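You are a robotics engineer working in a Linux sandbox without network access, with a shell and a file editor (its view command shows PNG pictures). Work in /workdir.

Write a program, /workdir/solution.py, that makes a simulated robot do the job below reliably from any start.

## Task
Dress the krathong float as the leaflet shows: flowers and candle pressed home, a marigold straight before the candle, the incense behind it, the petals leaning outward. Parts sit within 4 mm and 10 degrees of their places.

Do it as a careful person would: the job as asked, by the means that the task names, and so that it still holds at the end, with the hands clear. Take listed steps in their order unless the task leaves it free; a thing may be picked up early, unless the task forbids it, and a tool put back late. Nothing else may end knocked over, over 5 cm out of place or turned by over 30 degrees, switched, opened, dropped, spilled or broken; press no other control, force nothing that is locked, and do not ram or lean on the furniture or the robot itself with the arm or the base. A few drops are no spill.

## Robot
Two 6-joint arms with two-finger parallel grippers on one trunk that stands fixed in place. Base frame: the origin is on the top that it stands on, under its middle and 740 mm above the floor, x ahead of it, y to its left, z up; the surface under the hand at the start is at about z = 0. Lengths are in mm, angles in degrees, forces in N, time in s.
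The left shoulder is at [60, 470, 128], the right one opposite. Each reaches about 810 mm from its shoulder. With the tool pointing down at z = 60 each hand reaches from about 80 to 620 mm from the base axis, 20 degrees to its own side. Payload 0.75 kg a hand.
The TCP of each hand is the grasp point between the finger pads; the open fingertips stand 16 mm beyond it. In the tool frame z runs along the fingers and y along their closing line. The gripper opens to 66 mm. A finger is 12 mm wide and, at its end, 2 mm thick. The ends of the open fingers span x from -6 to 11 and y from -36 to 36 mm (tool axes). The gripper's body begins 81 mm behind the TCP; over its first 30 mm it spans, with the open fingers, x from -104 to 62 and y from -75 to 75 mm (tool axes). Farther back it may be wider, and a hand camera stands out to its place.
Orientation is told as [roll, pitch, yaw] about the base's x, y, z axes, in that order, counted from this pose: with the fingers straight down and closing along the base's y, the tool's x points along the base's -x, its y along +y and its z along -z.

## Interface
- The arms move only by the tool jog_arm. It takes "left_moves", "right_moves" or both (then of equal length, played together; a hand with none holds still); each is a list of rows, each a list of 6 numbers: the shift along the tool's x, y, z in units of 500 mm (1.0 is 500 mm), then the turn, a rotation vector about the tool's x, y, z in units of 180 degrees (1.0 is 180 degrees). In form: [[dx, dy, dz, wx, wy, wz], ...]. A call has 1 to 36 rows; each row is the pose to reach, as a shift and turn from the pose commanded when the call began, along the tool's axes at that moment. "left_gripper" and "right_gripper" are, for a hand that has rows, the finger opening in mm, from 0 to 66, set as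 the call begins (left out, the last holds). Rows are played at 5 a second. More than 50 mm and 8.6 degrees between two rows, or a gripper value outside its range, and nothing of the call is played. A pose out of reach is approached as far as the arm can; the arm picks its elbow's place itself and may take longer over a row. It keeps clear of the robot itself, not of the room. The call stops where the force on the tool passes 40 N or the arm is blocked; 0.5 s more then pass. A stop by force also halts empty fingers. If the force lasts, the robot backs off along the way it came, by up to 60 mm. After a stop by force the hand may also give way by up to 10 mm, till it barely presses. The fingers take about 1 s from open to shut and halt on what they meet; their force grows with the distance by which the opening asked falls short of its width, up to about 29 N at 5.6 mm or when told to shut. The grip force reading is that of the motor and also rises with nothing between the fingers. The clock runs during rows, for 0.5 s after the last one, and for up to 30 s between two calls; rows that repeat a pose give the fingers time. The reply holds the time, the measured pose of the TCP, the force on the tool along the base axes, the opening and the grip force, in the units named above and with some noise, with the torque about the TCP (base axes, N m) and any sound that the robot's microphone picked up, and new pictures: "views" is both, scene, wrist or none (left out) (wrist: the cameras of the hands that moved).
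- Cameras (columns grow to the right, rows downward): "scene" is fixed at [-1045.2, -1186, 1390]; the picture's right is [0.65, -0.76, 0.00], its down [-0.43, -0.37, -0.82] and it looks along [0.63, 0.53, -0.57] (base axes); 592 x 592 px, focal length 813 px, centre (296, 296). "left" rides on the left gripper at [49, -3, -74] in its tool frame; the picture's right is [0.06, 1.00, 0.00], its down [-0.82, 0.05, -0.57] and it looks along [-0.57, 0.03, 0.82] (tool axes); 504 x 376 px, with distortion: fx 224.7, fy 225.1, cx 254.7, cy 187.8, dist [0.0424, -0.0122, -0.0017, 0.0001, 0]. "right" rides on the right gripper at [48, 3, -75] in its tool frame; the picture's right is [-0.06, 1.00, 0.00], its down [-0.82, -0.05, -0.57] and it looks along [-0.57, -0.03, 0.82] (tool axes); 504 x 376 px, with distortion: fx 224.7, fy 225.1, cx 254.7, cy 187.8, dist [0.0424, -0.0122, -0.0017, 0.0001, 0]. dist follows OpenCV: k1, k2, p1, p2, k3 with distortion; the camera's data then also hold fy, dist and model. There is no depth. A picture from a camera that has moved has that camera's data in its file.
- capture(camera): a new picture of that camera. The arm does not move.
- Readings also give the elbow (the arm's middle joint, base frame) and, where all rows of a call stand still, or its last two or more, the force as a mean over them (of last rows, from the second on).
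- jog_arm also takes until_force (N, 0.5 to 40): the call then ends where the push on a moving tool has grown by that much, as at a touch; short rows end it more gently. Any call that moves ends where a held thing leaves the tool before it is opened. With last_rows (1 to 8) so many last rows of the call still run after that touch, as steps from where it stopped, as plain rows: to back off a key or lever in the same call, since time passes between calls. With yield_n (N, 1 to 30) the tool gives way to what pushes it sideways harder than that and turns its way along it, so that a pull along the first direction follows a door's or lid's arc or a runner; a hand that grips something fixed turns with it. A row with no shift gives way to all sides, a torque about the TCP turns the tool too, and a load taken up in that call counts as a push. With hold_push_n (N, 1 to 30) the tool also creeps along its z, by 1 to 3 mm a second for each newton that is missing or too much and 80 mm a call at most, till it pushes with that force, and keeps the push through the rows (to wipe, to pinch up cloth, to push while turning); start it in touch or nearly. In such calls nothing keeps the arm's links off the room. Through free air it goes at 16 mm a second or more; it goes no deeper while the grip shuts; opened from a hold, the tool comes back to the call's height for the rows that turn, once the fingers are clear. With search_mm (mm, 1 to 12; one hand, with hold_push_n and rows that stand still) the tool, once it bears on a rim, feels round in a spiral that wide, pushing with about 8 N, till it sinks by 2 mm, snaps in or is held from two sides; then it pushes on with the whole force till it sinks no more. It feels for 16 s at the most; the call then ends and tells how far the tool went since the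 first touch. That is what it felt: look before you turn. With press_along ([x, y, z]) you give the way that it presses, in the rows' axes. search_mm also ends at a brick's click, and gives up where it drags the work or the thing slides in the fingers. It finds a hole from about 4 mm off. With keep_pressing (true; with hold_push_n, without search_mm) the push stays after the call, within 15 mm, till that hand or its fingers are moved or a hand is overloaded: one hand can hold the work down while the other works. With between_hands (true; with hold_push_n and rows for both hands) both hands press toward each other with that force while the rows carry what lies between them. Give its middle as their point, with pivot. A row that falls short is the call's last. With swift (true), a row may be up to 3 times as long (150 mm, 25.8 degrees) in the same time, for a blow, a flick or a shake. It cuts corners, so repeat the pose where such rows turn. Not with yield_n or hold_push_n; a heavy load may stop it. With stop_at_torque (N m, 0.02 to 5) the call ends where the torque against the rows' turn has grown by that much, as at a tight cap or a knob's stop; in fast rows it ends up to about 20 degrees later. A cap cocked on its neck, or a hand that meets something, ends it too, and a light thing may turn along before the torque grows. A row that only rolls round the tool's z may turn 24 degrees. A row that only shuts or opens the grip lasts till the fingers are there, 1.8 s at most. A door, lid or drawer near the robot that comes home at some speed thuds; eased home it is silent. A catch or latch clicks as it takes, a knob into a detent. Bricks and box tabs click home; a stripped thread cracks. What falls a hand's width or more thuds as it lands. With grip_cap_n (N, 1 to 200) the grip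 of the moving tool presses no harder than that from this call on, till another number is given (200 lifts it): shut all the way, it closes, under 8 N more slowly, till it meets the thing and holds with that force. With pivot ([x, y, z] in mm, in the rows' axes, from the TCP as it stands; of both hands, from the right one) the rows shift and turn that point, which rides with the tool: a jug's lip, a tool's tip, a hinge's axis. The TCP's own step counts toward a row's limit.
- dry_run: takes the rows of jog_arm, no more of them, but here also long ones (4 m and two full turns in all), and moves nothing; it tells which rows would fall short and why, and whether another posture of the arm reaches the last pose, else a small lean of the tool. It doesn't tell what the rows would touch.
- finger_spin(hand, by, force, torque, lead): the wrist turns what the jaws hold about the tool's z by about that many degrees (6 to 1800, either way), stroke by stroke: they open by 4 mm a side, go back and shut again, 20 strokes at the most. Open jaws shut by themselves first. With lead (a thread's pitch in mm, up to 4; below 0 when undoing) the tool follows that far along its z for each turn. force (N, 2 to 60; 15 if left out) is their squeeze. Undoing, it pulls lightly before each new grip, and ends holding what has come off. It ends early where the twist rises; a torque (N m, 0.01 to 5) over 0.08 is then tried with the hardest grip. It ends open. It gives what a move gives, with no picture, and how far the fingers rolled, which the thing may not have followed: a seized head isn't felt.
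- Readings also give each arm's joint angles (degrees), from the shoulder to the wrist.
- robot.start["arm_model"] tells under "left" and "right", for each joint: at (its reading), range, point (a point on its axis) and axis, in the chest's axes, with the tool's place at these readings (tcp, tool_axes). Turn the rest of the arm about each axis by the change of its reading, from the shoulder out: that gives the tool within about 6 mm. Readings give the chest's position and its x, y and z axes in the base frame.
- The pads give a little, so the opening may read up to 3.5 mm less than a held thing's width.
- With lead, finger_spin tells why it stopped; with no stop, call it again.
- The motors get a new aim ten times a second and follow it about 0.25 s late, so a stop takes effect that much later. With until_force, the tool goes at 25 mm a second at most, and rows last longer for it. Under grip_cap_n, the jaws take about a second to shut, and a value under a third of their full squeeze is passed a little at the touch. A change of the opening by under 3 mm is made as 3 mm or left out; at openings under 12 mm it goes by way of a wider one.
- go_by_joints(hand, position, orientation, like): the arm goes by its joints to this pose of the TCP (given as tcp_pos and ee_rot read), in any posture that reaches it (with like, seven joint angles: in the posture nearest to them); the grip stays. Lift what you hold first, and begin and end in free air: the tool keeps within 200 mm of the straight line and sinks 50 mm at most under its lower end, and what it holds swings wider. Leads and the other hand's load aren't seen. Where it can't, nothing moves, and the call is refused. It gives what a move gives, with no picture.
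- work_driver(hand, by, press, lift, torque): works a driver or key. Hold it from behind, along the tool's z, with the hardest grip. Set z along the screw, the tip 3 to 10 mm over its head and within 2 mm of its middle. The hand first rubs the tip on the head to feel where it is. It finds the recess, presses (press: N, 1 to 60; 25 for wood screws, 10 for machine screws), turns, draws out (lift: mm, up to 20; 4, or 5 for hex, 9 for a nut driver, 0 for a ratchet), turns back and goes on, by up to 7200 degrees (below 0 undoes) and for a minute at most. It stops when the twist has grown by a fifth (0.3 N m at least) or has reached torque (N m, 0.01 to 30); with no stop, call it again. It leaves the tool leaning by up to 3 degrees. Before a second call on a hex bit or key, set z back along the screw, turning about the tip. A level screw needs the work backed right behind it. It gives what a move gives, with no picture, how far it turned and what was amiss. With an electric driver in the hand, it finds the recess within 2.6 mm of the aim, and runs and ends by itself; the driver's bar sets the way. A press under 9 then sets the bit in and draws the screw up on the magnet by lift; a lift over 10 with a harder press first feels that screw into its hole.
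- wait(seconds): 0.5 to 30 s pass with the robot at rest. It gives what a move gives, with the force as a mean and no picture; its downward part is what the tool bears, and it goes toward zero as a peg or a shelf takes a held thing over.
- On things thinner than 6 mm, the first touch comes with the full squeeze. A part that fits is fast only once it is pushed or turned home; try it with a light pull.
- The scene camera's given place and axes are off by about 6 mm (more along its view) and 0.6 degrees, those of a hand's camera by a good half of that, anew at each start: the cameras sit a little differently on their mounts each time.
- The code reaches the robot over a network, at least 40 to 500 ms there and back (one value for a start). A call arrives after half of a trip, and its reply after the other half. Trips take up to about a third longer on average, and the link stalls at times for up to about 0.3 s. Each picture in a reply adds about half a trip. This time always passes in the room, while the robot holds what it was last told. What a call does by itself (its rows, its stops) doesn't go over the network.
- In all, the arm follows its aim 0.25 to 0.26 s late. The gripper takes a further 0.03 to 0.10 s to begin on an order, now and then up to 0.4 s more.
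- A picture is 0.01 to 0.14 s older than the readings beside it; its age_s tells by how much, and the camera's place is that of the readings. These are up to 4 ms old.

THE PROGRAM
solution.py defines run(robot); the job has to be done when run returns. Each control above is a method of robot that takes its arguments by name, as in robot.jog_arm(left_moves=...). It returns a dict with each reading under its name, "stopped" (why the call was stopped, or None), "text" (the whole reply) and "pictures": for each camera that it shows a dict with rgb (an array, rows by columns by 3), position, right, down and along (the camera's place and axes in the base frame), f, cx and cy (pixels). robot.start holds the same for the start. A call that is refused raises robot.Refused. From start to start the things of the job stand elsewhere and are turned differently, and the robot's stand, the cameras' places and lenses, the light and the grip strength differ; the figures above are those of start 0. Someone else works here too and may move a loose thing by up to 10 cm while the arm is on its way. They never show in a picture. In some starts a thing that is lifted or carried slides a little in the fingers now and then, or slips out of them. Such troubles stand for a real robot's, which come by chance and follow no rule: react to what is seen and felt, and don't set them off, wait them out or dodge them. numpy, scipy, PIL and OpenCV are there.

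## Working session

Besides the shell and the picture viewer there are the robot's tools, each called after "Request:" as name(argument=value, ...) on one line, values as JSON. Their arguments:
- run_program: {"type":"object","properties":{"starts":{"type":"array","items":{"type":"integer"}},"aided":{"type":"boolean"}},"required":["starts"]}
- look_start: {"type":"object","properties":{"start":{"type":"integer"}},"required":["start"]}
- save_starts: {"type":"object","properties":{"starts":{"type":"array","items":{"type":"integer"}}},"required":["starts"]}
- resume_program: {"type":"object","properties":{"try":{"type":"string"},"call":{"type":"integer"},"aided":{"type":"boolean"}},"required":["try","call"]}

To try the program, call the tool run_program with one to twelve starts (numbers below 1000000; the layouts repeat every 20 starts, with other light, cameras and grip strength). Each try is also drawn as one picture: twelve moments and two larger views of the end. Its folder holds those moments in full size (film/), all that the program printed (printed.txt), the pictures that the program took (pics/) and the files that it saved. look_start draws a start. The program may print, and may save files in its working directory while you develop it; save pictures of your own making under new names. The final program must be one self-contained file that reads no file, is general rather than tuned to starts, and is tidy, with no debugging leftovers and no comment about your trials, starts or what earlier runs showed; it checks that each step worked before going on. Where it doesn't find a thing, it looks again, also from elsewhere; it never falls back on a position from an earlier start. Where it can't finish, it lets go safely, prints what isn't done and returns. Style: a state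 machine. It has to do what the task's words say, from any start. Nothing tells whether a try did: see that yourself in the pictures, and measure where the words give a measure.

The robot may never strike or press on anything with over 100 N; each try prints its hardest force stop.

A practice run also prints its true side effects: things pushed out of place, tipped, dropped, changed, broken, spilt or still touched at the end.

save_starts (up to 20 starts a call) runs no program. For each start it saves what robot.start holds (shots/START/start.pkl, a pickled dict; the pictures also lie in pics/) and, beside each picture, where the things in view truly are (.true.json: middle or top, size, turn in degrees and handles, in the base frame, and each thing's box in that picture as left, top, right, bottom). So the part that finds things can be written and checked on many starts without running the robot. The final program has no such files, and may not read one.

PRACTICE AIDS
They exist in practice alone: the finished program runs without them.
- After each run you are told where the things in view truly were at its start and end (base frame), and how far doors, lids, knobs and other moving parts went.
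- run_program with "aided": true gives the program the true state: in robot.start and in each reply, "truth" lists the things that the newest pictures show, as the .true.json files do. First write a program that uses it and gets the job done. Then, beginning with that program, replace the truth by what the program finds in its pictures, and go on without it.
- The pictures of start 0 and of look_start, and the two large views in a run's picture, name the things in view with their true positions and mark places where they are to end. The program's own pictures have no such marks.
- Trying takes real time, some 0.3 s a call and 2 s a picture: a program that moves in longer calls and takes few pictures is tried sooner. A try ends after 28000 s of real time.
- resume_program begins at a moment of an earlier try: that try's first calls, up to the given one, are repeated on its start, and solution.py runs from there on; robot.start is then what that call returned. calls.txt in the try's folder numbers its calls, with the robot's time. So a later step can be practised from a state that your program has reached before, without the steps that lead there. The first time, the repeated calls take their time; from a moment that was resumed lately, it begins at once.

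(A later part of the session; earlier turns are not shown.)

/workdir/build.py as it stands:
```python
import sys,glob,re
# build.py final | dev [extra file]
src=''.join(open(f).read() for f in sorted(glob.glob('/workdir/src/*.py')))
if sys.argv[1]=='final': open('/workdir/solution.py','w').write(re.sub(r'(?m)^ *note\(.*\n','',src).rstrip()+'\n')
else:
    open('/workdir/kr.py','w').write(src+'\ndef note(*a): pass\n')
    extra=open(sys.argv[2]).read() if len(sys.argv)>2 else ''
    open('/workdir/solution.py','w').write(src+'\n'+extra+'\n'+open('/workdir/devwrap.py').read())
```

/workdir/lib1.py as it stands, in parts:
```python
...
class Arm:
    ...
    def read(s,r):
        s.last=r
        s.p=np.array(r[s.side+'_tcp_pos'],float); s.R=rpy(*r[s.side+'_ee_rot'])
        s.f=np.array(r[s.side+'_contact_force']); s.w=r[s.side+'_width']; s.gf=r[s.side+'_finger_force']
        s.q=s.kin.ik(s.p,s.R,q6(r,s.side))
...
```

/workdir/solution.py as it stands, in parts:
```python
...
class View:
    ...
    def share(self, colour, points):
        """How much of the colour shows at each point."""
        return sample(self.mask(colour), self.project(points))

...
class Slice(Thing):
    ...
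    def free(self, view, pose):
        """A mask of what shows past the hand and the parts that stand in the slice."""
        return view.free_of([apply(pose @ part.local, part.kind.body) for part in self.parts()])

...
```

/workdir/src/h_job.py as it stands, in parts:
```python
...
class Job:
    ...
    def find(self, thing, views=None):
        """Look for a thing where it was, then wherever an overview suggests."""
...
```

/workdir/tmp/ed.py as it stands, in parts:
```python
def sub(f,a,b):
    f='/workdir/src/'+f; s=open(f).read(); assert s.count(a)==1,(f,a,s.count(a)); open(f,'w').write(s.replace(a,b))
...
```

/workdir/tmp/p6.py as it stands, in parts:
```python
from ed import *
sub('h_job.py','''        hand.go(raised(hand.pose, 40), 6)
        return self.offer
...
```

```bash
cd /workdir && sed -n 1640,2040p solution.py
```

```text
            raise Trouble(f"the {self.kind.name} has slipped out")
        if not self.slice.track(hand, view):
            raise Trouble("the slice is not where it was")
        if self.backdrop(hand.pose) > 0.5 and self.offset()[2] > 1.8:
            hand.part.track_in_hand(view)

    def sight_fallen(self, petal, turn, slack):
        view = self.look_at(apply(petal.pose @ BLADE, 25 * UP), 150, turn)
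        petal.rack.track(self.hand, view)
        return petal.locate(view, vec(1, slack, slack, slack, 1.5, 1.5))

    def push(self, line, point, limit, enough=lambda: False):
        """Push down along the vertical through a read pose, ever harder, until it snaps or that is enough."""
        hand, bias = self.hand, np.zeros(6)
        for force in range(7, limit + 1, 4):
            if hand.snapped or enough():
                break
            upright = raised(line, hand.read[2, 3] - line[2, 3])
            bias[3:] += 0.6 * (hand.solve(upright) - hand.solve(hand.read))[3:] * (force > 7)
            hand.bear([upright] * 2, point, -force * UP, bias)

    def swing_back(self):
        """A stick that stands on the slice swivels in the fingers with every miss; undo that once it has added up."""
        hand, part = self.hand, self.hand.part
        ahead = unit(hand.pose[:3, 0] * vec(1, 1, 0))
        swing = ahead @ (self.mouth() - (hand.pose @ part.taken)[:3, 3])
        if abs(swing) > 7:
            hand.bear(hand.straight(hand.read, shift(ahead * swing) @ hand.read, 4), part.local[:3, 3], -4 * UP)
            part.local = part.gripped = part.taken

    def lose(self, part):
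        """The part that the working hand had is gone."""
        self.lost_at, self.searched = part.pose[:3, 3] * vec(1, 1, 0), False
        part.holder = self.hand.part = self.edge_grip = None

    # The states.

    def survey(self):
        """Let each hand learn its errors and find the slice and its racks."""
        for side in ("left", "right"):
            if side not in self.surveyed:
                self.use(side)
                views = self.calibrate()
                for rack in self.bench.racks:
                    if rack.parts[0].kind.side == side:
                        self.find(rack, views)
                self.surveyed.append(side)
        self.effort = 0
        return self.choose

    def choose(self):
        """Take up the next kind of part in the leaflet's order."""
        wanted = {seat.kind for seat in self.slice.seats if not seat.part}
        self.kind = next((kind for kind in KINDS.values() if kind.name in wanted), None)
        if self.kind is None:
            return self.finish
        if self.hand.side != self.kind.side:
            self.use(self.kind.side)
            self.find(self.slice)
            self.drags = 0
        if self.kind.name == "petal" and not self.searched:
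            return self.search
        if length((self.slice.pose[:3, 3] - self.hand.shoulder)[:2]) > REACH_LIMITS[self.hand.side]:
            if length(self.bench.station(self.hand) - self.slice.pose[:3, 3]) > 25 + 15 * self.drags:
                return self.draw_slice
        return self.pick

    def draw_slice(self):
        """Bring the slice within easy reach of the working hand."""
        if not self.drag(self.slice, self.bench.station(self.hand) - self.slice.pose[:3, 3]):
            return self.pick
        self.drags += 1
        return self.choose

    def draw_rack(self):
        """Draw a rack a little away from the shoulder, next to which the hand cannot work."""
        rack = self.wanted.rack
        self.find(rack)
        rack.shifted = True
        self.drag(rack, self.bench.clear_of_shoulder(self.hand, self.wanted))
        return self.pick

    def pick(self):
        """Take the easiest part of the kind out of its rack."""
        hand, kind = self.hand, self.kind
        parts = [part for part in self.bench.parts if part.kind is kind and part.holder in self.bench.racks
                 and part.doubts < 2]
        if not parts:
            if kind.name == "petal":
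                return self.search
            raise Trouble(f"there is no {kind.name} in the rack")
        cost, part, grip = self.bench.plan_pick(hand, parts)
        cramped = length((part.pose[:3, 3] - hand.shoulder)[:2]) < 200 and not part.rack.shifted
        if cramped and (cost >= BLOCKED or len(part.tried) > 1):
            self.wanted = part
            return self.draw_rack
        if cost >= BLOCKED:
            raise Trouble(f"no {kind.name} can be reached")
        self.travel(part.hover(grip), grip=max(kind.opening, WIDE))
        before, view = part.pose, hand.look()
        if not part.holder.track(hand, view):
            self.find(part.holder)
            return self.pick
        if length(difference(part.pose, before)) > 12:
            return self.pick
        if part.shown(view) < 0.1:
            part.doubts += 1
            return self.pick
        goal = part.pose @ grip
        part.tried.append(grip)
        if length((part.backed(goal, 55) - hand.pose)[:2, 3]) > 4:
            hand.go(part.backed(goal, (hand.pose - goal)[2, 3] - 12), 10)
        hand.go(part.backed(goal, 10), 10)
        hand.creep(np.zeros(3), goal[:3, 3])
        if length(hand.pose[:3, 3] - goal[:3, 3]) > 5:
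            raise Trouble(f"the fingers do not get round the {kind.name}")
        hand.grip(kind.shut, grip_cap_n=kind.squeeze)
        if not kind.widths[0] < hand.width < kind.widths[1]:
            part.doubts += 1
            raise Trouble(f"the {kind.name} is not in the fingers")
        hand.part, hand.snapped, self.misses = part.taken_by(hand, grip[:3, 3]), False, 0
        return self.draw_out

    def draw_out(self):
        """Lift the part. A stiff pin that leans outward would wedge and take its light rack along."""
        hand, part, start = self.hand, self.hand.part, self.hand.pose
        if self.kind.name in ("candle", "incense"):
            mouth = apply(part.pose, self.kind.depth * UP)
            axis = unit(UP + 0.04 * unit(part.rack.pose[:3, 3] - mouth * vec(1, 1, 0)))
            leaning = nudge(start, np.r_[0, 0, 0, np.degrees(np.cross(part.pose[:3, 2], axis))], mouth)
            hand.follow([hand.reading_for(raised(leaning, height)) for height in (1, 4, 9, 14)])
            if part.rack.rise(hand.look(), mouth) > 6:
                hand.go(start, 5)
                hand.part, part.holder, part.local = None, part.rack, part.place
                raise Trouble(f"the {self.kind.name} sticks in its rack")
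        hand.go(raised(hand.pose, self.kind.depth + 15 - (hand.pose - start)[2, 3]), 7)
        return self.carry

    def search(self):
        """See whether a petal lies flat, on its rack or on the table."""
        hand, petals = self.hand, [part for part in self.bench.parts if part.kind is self.kind]
        rack, loose = petals[0].rack, [part for part in petals if part.holder is not self.slice]
        views = self.overview()
        if self.lost_at is not None:
            views += [self.look_at(self.lost_at, 250, turn, 0) for turn in (-70, 70)]
        for turn, lean in ((-60, 5), (0, -10), (60, 5)):
            views.append(self.look_at(apply(rack.pose, RACK_TOP * UP), 220, turn, lean))
            rack.track(hand, views[-1])
        for level in (Level(RACK_TOP), Level(0.0)):
            for place in level.candidates(views):
                if rack.covers(place[:3, 3]) != (level.top > RACK_TOP):
                    continue
                petal = min(loose, key=lambda part: part.claim(views[-3:], place[:3, 3]))
                before = petal.holder, petal.local
                petal.holder, petal.local, petal.votes = level, level.petal_at(place), 0
                if all(self.sight_fallen(petal, turn, slack) for turn, slack in ((-50, 8), (50, 3))):
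                    self.wanted = petal
                    return self.take_up
                petal.holder, petal.local = before
        self.searched = True
        if not any(part.holder is rack and part.doubts < 2 for part in loose):
            raise Trouble("a petal is nowhere to be seen")
        return self.choose

    def take_up(self):
        """A petal that lies flat can only be lifted by its edges."""
        hand, petal = self.hand, self.wanted
        cost, frame, grip = self.bench.plan_edge_grip(hand, petal)
        if cost >= BLOCKED:
            raise Trouble("the fallen petal cannot be reached")
        self.travel(raised(frame @ grip, 70), grip=66)
        view = hand.look()
        petal.rack.track(hand, view)
        if not petal.locate(view, vec(1, 4, 4, 4, 1.5, 1.5)):
            raise Trouble("the fallen petal is not where it was")
        frame = self.bench.plan_edge_grip(hand, petal)[1]
        hand.go(raised(frame @ grip, 10), 10)
        hand.creep(np.zeros(3), (frame @ grip)[:3, 3])
        hand.lean_on(np.clip((hand.pose - frame @ grip)[2, 3], 0, 3) + 1.5)
        hand.part, self.edge_grip = petal, grip
        petal.holder, petal.local = hand, inverse(hand.pose) @ petal.pose
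        hand.grip(30, grip_cap_n=8)         # far enough for the fingers to follow as the soft petal gives
        obstacles = self.bench.obstacles([petal.rack])
        hand.go(max((shift(frame[:3, 0] * along + 45 * UP) @ hand.pose for along in (0, -22, 22)),
                    key=lambda pose: obstacles.gaps(pose, hand.width, petal).min()), 6)
        return self.offer

    def offer(self):
        """See that the petal is in the left hand, and hold it out, upright, to the right one."""
        giver = self.use("left")
        if giver.width < 35 or not giver.part.locate(giver.look(), vec(2, 3, 3, 4, 2, 8), giver.width):
            self.lose(giver.part)
            return self.choose
        self.travel(OFFER @ self.edge_grip)
        self.hand = self.hands["right"]
        return self.take_over

    def take_over(self):
        """Take the offered petal by its faces; then the left hand lets go and makes room."""
        hand, giver, kind = self.hand, self.hands["left"], self.kind
        petal = copy.copy(giver.part)
        petal.holder, petal.local = Level(0.0), petal.pose
        middle = apply(petal.pose @ BLADE, 25 * UP)
        self.travel(viewpoint(hand, middle, middle[2] + 70, -10, 45, self.bench.obstacles()), grip=50)
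        if not petal.locate(hand.look(), vec(12, 12, 12, 5, 5, 5), giver.width):
            raise Trouble("the offered petal does not show")
        for slack in (3.0, 1.5):
            grip = min((grip for _, grip in kind.grips[:2]), key=lambda grip: abs(hand.solve(petal.pose @ grip)[5]))
            hand.go(petal.backed(petal.pose @ grip, 25 + 10 * slack), 15)
            petal.locate(hand.look(), np.full(6, slack), giver.width)
        grip = min((grip for _, grip in kind.grips[:2]), key=lambda grip: abs(hand.solve(petal.pose @ grip)[5]))
        for _ in range(2):
            hand.go(petal.pose @ grip, 8)
        hand.grip(kind.shut, grip_cap_n=kind.squeeze)
        if not kind.widths[0] < hand.width < kind.widths[1]:
            raise Trouble("the offered petal is not in the fingers")
        petal.taken_by(hand, grip[:3, 3])
        hand.part, giver.part, self.edge_grip = giver.part, None, None
        hand.part.holder, hand.part.local, hand.part.gripped = hand, petal.local, petal.local
        hand.part.spread = hand.part.spread + vec(0.2, 2.5, 2.5, 0, 0.2, 0.4)
        hand.snapped, self.misses = False, 0
        giver.grip(66)
        giver.go(giver.pose @ shift(0, 0, -60), 10)
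        giver.follow(route(giver, PARKED["left"], self.bench.obstacles()))
        self.find(self.slice)
        return self.carry

    def carry(self):
        """Bring the part over its seat."""
        hand, part = self.hand, self.hand.part
        cost, self.seat, self.home = self.bench.plan_place(hand, part, part.local,
                                                           self.bench.open_seats(hand, self.kind))
        if cost >= BLOCKED:
            raise Trouble(f"no seat for the {self.kind.name} can be reached")
        self.travel(max((self.over_seat(height) for height in (32, 38, 26, 45)), key=self.backdrop))
        before = self.slice.pose
        self.sight()
        return self.carry if length(difference(self.slice.pose, before)) > 12 else self.align

    def align(self):
        """Come down on the seat in steps, looking each time."""
        hand, part = self.hand, self.hand.part
        for _ in range(3):
            aim = self.over_seat(16)
            hand.go(aim, 6)
            self.sight()
            if length(difference(self.over_seat(16), aim)) < 4:
                break
        hand.creep(part.local[:3, 3], self.mouth() + 9 * UP)
        if self.offset()[2] > 6.5:
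            hand.creep(part.local[:3, 3], self.mouth() + 4.5 * UP)
        self.sight()
        return self.enter

    def enter(self):
        """Put the point into the mouth, so lightly that a miss does no harm; after misses, aim around it."""
        hand, point = self.hand, self.hand.part.local[:3, 3]
        aim = self.mouth() + apply(rot_z(137 * self.misses), vec(AIM_OFF[self.misses % len(AIM_OFF)], 0, 0))
        hand.creep(point, aim - 3.5 * UP)
        for count in range(4):
            if self.offset()[2] < -3.5 or count and hand.force[2] > 4:
                break
            hand.lean_on(2.5)
        return self.sink if self.offset()[2] < -2.8 else self.back_off

    def back_off(self):
        """Lift a part that does not go in. A point that stands on the slice tells how far it reaches."""
        hand, part = self.hand, self.hand.part
        height = self.offset()[2]
        part.bumped((np.clip(height, -1.5, 0.5) - height) * (height > -5))
        if self.kind.name == "incense" and height > -5:
            self.swing_back()
        hand.relax()
        hand.go(raised(hand.pose, 26 - min(height, 0)), 6, touching=True)
        self.misses += 1
        if self.misses == 7 and self.kind.name == "petal":
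            return self.lay_down
        if self.misses % 3 == 0:
            return self.carry
        if self.kind.pin:
            self.sight()
        return self.align

    def sink(self):
        """Lower the part to the bottom of its seat; the hand has to follow its aim."""
        hand, kind = self.hand, self.kind
        self.line = hand.read
        for depth in (11, kind.depth + 1) if kind.snaps else (8, 12, kind.depth + 1):
            hand.go(raised(hand.pose, -max(depth + self.offset()[2], 1)), 4, touching=True)
            pushed_back = depth < kind.depth and hand.force[2] > 7
            if (pushed_back or self.offset()[2] > -depth / 2) and not hand.snapped:
                return self.back_off
        return self.press

    def press(self):
        """Push the part home; one that snaps in is pushed harder until it is heard to."""
        hand, kind = self.hand, self.kind
        point = hand.part.local[:3, 3]
        if kind.snaps:
            self.push(self.line, point, HARDEST_PUSH)
            return self.release
        self.push(self.line, point, 11, lambda: self.offset()[2] < 1.5 - kind.depth and hand.force[2] > 5)
        short = self.offset()[2] + kind.depth
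        return self.back_off if short > 4.5 and self.misses < 6 or kind.pin and short < -8 else self.release

    def release(self):
        hand, part = self.hand, self.hand.part
        hand.relax()
        hand.grip(self.kind.opening)
        hand.part, part.holder, part.local, self.seat.part = None, self.slice, self.home, part
        self.misses = 0
        return self.inspect

    def inspect(self):
        """Back away and see that the part stands in its seat, if need be from higher up as well."""
        hand, seat, part = self.hand, self.seat, self.seat.part
        gaping = []
        for _ in range(2):
            hand.go(within_reach(hand, part.backed(hand.pose, 45)), 10)
            view = hand.look()
            tracked = self.slice.track(hand, view)
            seat.doubtful = not (tracked and part.stands(view))
            if not seat.doubtful:
                break
            gaping.append(tracked and part.shown(view) < 0.3 and self.slice.gapes(view, seat))
        if seat.doubtful and any(gaping):
            seat.part = None
            self.lose(part)
            return self.choose
        if self.kind.snaps and not hand.snapped:
            seat.doubtful = True
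            if self.misses < 3:
                return self.push_down
        self.effort, self.trouble = 0, None
        return self.choose

    def push_down(self):
        """Press a part that has not snapped in home from above, with the shut fingertips."""
        hand, part = self.hand, self.seat.part
        cost, grip = self.bench.plan_push(hand, part)
        if cost >= BLOCKED:
            raise Trouble(f"there is no room to press the {self.kind.name} from above")
        self.travel(raised(part.pose @ grip, 25), grip=4)
        self.slice.track(hand, hand.look())
        hand.go(raised(part.pose @ grip, 10), 6)
        hand.creep(FINGERTIPS, apply(part.pose @ grip, FINGERTIPS) - UP)
        self.push(hand.read, FINGERTIPS, HARDEST_PUSH)
        hand.relax()
        hand.go(raised(hand.pose, 10), 10)
        hand.grip(WIDE)
        self.misses += 1
        return self.inspect

    def recover(self):
        """After a trouble: stop pushing, come up and get one's bearings again."""
        hand = self.hand
        hand.relax()
        if hand.holds() and hand.snapped:
            return self.release
        if hand.part and not hand.holds():
            self.lose(hand.part)
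        if not hand.part and self.kind and hand.width < self.kind.opening - 3:
            hand.grip(self.kind.opening)
        if self.edge_grip is not None and not hand.part:
            hand.go(hand.pose @ shift(0, 0, -50), 10, touching=True)
        elif hand.pose[2, 3] < 200:
            hand.go(within_reach(hand, raised(hand.pose, 45)), 10, touching=True)
        if len(self.surveyed) < 2:
            return self.survey
        if self.edge_grip is not None:
            return self.offer
        self.find(self.slice)
        return self.carry if hand.part else self.choose

    def lay_down(self):
        """Lay the held part on a clear spot of the table; a petal can be taken up afresh from there."""
        hand = self.hand
        rest = self.bench.plan_rest(hand)
        self.travel(raised(rest, 40))
        hand.go(rest, 6)
        hand.grip(min(hand.width + 25, 66))
        self.lose(hand.part)
        hand.go(within_reach(hand, raised(rest, 60)), 10)
        return self.choose

    def give_up(self):
        for hand in self.hands.values():
            if hand.holds():
                self.use(hand.side)
                self.lay_down()
        return self.finish()

    def finish(self):
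        self.travel(PARKED[self.hand.side])


def run(robot):
    Job(robot).run()
```

```bash
cd /workdir && cat devwrap.py tmp/sm.py tmp/ed.py; grep -n "return float(((view.share" src/*.py
```

```text
# ---- development recorder
import pickle as _pk, traceback as _tb, sys as _sys, builtins as _bi, time as _time
_OUT=open('notes.txt','w'); _LOG=[]
def print(*a,**k):
    with np.printoptions(precision=1,suppress=True,linewidth=220): _bi.print(f'[{len(_LOG)}]',*a,file=_OUT,flush=True)
def note(*a):
    if globals().get("QUIET"): return
    if len(a)==1 and isinstance(a[0],View):
        h=_sys._getframe(1).f_locals['self']; e=_LOG[-1]; e['view']=a[0].pose.copy(); e['white']=h.white; e['mount']=h.mount.copy(); e['doubt']=a[0].doubt; e['width']=h.width
        if h.part: e['part']=(h.part.kind.name,h.part.local.copy()); e['gripped']=copy.copy(h.part.gripped)
        j=_JOB[0]
        e['things']=[None if t.pose is None else t.pose.copy() for t in (j.slice,*j.bench.racks)]; e['filled']=[x.part is not None for x in j.slice.seats]
        e['racked']=[isinstance(p.holder,Rack) for p in j.bench.parts[:20]]; e['seat']=j.seat and j.slice.seats.index(j.seat)
        return
    print(*[round(x,2) if isinstance(x,float) else '' if isinstance(x,View) else x for x in a])
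_JOB=[None]; _init=Job.__init__
def _keep(self,robot): _JOB[0]=self; _init(self,robot)
Job.__init__=_keep
class _Rec:
    def __init__(s,r):
        s.r=r; s.Refused=r.Refused; s.start=dict(r.start)
        if 'arm_model' not in s.start: s.start['arm_model']=_pk.load(open('/workdir/shots/10/start.pkl','rb'))['arm_model']
    def __getattr__(s,n):
        def f(**kw):
            r=getattr(s.r,n)(**kw); fr=_sys._getframe(1); names=[]
            while fr and len(names)<12: names.append(fr.f_code.co_name); fr=fr.f_back
            names=[x for x in names if x not in('send','follow','play','look','run','<module>','_run_code','_run_module_code','run_path','_run_module_as_main')]
            d=dict(r); d.update(call=n,kw=kw,tag='<'.join(names[:3]),cpu=_time.process_time()); _LOG.append(d); return r
        return f
_run=run
def run(robot):
    rec=_Rec(robot)
    try: _run(rec)
    except Exception: print(_tb.format_exc())
    finally:
        _pk.dump(_LOG,open('log.pkl','wb')); _pk.dump(rec.start,open('start.pkl','wb'))
        _OUT.flush(); _bi.print(''.join(open('notes.txt').readlines()[-2:])[-160:])
_give=Job.give_up
def give_up(self):
    note('GIVEUP',self.kind and self.kind.name)
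    if self.hand.part or len(self.surveyed)<2 or globals().get('STRICT'): return _give(self)
    self.slice.seats.remove(self.bench.open_seats(self.hand,self.kind)[0]); self.effort=0; self.seat=None
    return self.choose
Job.give_up=give_up
import sys,glob,re
for run in sys.argv[1:]:
  for d in sorted(glob.glob(f'/workdir/runs/{run}*')):
    out=[]; cur=dict(k='',t='')
    out.append(cur); last=''
    for l in open(d+'/notes.txt'):
        n=l.split(']')[0][1:]; m=re.match(r'\[(\d+)\] (\w+) pick cost',l)
        if m:
            k=m[2][0].upper()
            if cur.get('done',1): cur=dict(k=k,t='',done=0,b=0); out.append(cur)
            else: cur['t']+='r'
        if 'BLOCKED' in l: cur['t']+='b'
        if 'not tracked' in l: cur['t']+=f'(nt@{n})'
        if '] press' in l and 'True' in l and int(l.split()[2])>27: cur['t']+=l.split()[2]
        if '== release' in l: cur['done']=1
        if '] after False' in l: cur['t']+=f'(af@{n})'
        if 'PUSH' in l: cur['t']+='p'
        if 'TROUBLE' in l: cur['t']+=f' !{n}:'+l.split('TROUBLE')[1].strip().replace('the ','')[:46]
        for w in ('LOST','MISSING','GIVEUP','Traceback','FOUND','Not done','Not sure','drag petal','drag flower','drag stick'):
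            if w in l: cur['t']+=f' {w}@{n}'
    print(d.split('/')[-1],n,' '.join(c['k']+c['t'] for c in out)[:700])
def sub(f,a,b):
    f='/workdir/src/'+f; s=open(f).read(); assert s.count(a)==1,(f,a,s.count(a)); open(f,'w').write(s.replace(a,b))
def between(f,a,b,new):
    f='/workdir/src/'+f; s=open(f).read(); i=s.index(a); j=s.index(b,i) if b else len(s); open(f,'w').write(s[:i]+new+s[j:])
src/e_parts.py:131:        return float(((view.share(self.kind.colour, points) * free).sum(axis=1) / np.maximum(free.sum(axis=1), 5)).max())
```

```bash
cd /workdir/tmp && python - <<'E'
from ed import *
sub('e_parts.py',"""        return float(((view.share(self.kind.colour, points) * free).sum(axis=1) / np.maximum(free.sum(axis=1), 5)).max())
""","""        coloured = view.share(self.kind.colour, points) * free
        return float((coloured.sum(axis=1) / np.maximum(free.sum(axis=1), 5)).max())
""")
sub('h_job.py',"""        if self.misses % 3 == 0:
            return self.carry
""","""        if self.misses % 6 == 0:
            self.find(self.slice)
        if self.misses % 3 == 0:
            return self.carry
""")
import glob
fs=sorted(glob.glob('/workdir/src/*.py'))
for f in fs:
    s=open(f).read()
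    s=s.strip('\n')+'\n'+('\n\n' if f!=fs[-1] else '')
    open(f,'w').write(s)
E
cd /workdir && python build.py final && python tmp/lint.py; grep -n -B3 "^# -----" solution.py | head -60; python build.py dev; cd tmp; timeout 500 python fake.py 0 2>&1 | tail -5
```

```text
unused local ends 789 {'frame'}
unused local axes 859 {'view'}
undefined set()
long [] words []
8-from scipy.optimize import least_squares
9-from scipy.spatial.transform import Rotation
10-
11:# ---------------------------------------------------------------- geometry
--
100-    return shift(position) @ rot_z(yaw) @ rot_y(180.0 - lean)
101-
102-
103:# ---------------------------------------------------------------- the arms
--
245-        return path
246-
247-
248:# ---------------------------------------------------------------- pictures
--
504-        self.doubt = np.sqrt(np.diag(np.linalg.inv(self.information)))
505-
506-
507:# ---------------------------------------------------------------- the hands
--
642-        self.model_doubt, self.trim, self.trimmed_at = vec(2.0, 0.7), np.zeros(6), None
643-
644-
645:# ---------------------------------------------------------------- the parts
--
922-    return best[1:]
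923-
924-
925:# ---------------------------------------------------------------- the slice and the racks
--
1211-            Rack("petal rack", (105, 75), petals))
1212-
1213-
1214:# ---------------------------------------------------------------- keeping clear
--
1488-        return min(options, key=lambda option: option[0])
1489-
1490-
1491:# ---------------------------------------------------------------- the job
place cost 0.0 seat 18 [-72.4  36.4  61.4   2.9  92.4 -67.1]
probe [ 0.   0.  -3.5] [ 1.4 -0.4  0.1]
probe [-0.1  0.5 -5.9] [ 1.4 -0.4  0.1]
entered [-0.1  0.5 -5.9] [ 1.4 -0.4  0.1]
0 [('sl', 0.0), ('sl', 0.3)] pick [0.6, 2.0, 0.0, 0.3, 0.1] place [0.3, 1.9, 0.0, 0.3, 0.0] 13s sim734 pics134 []
```

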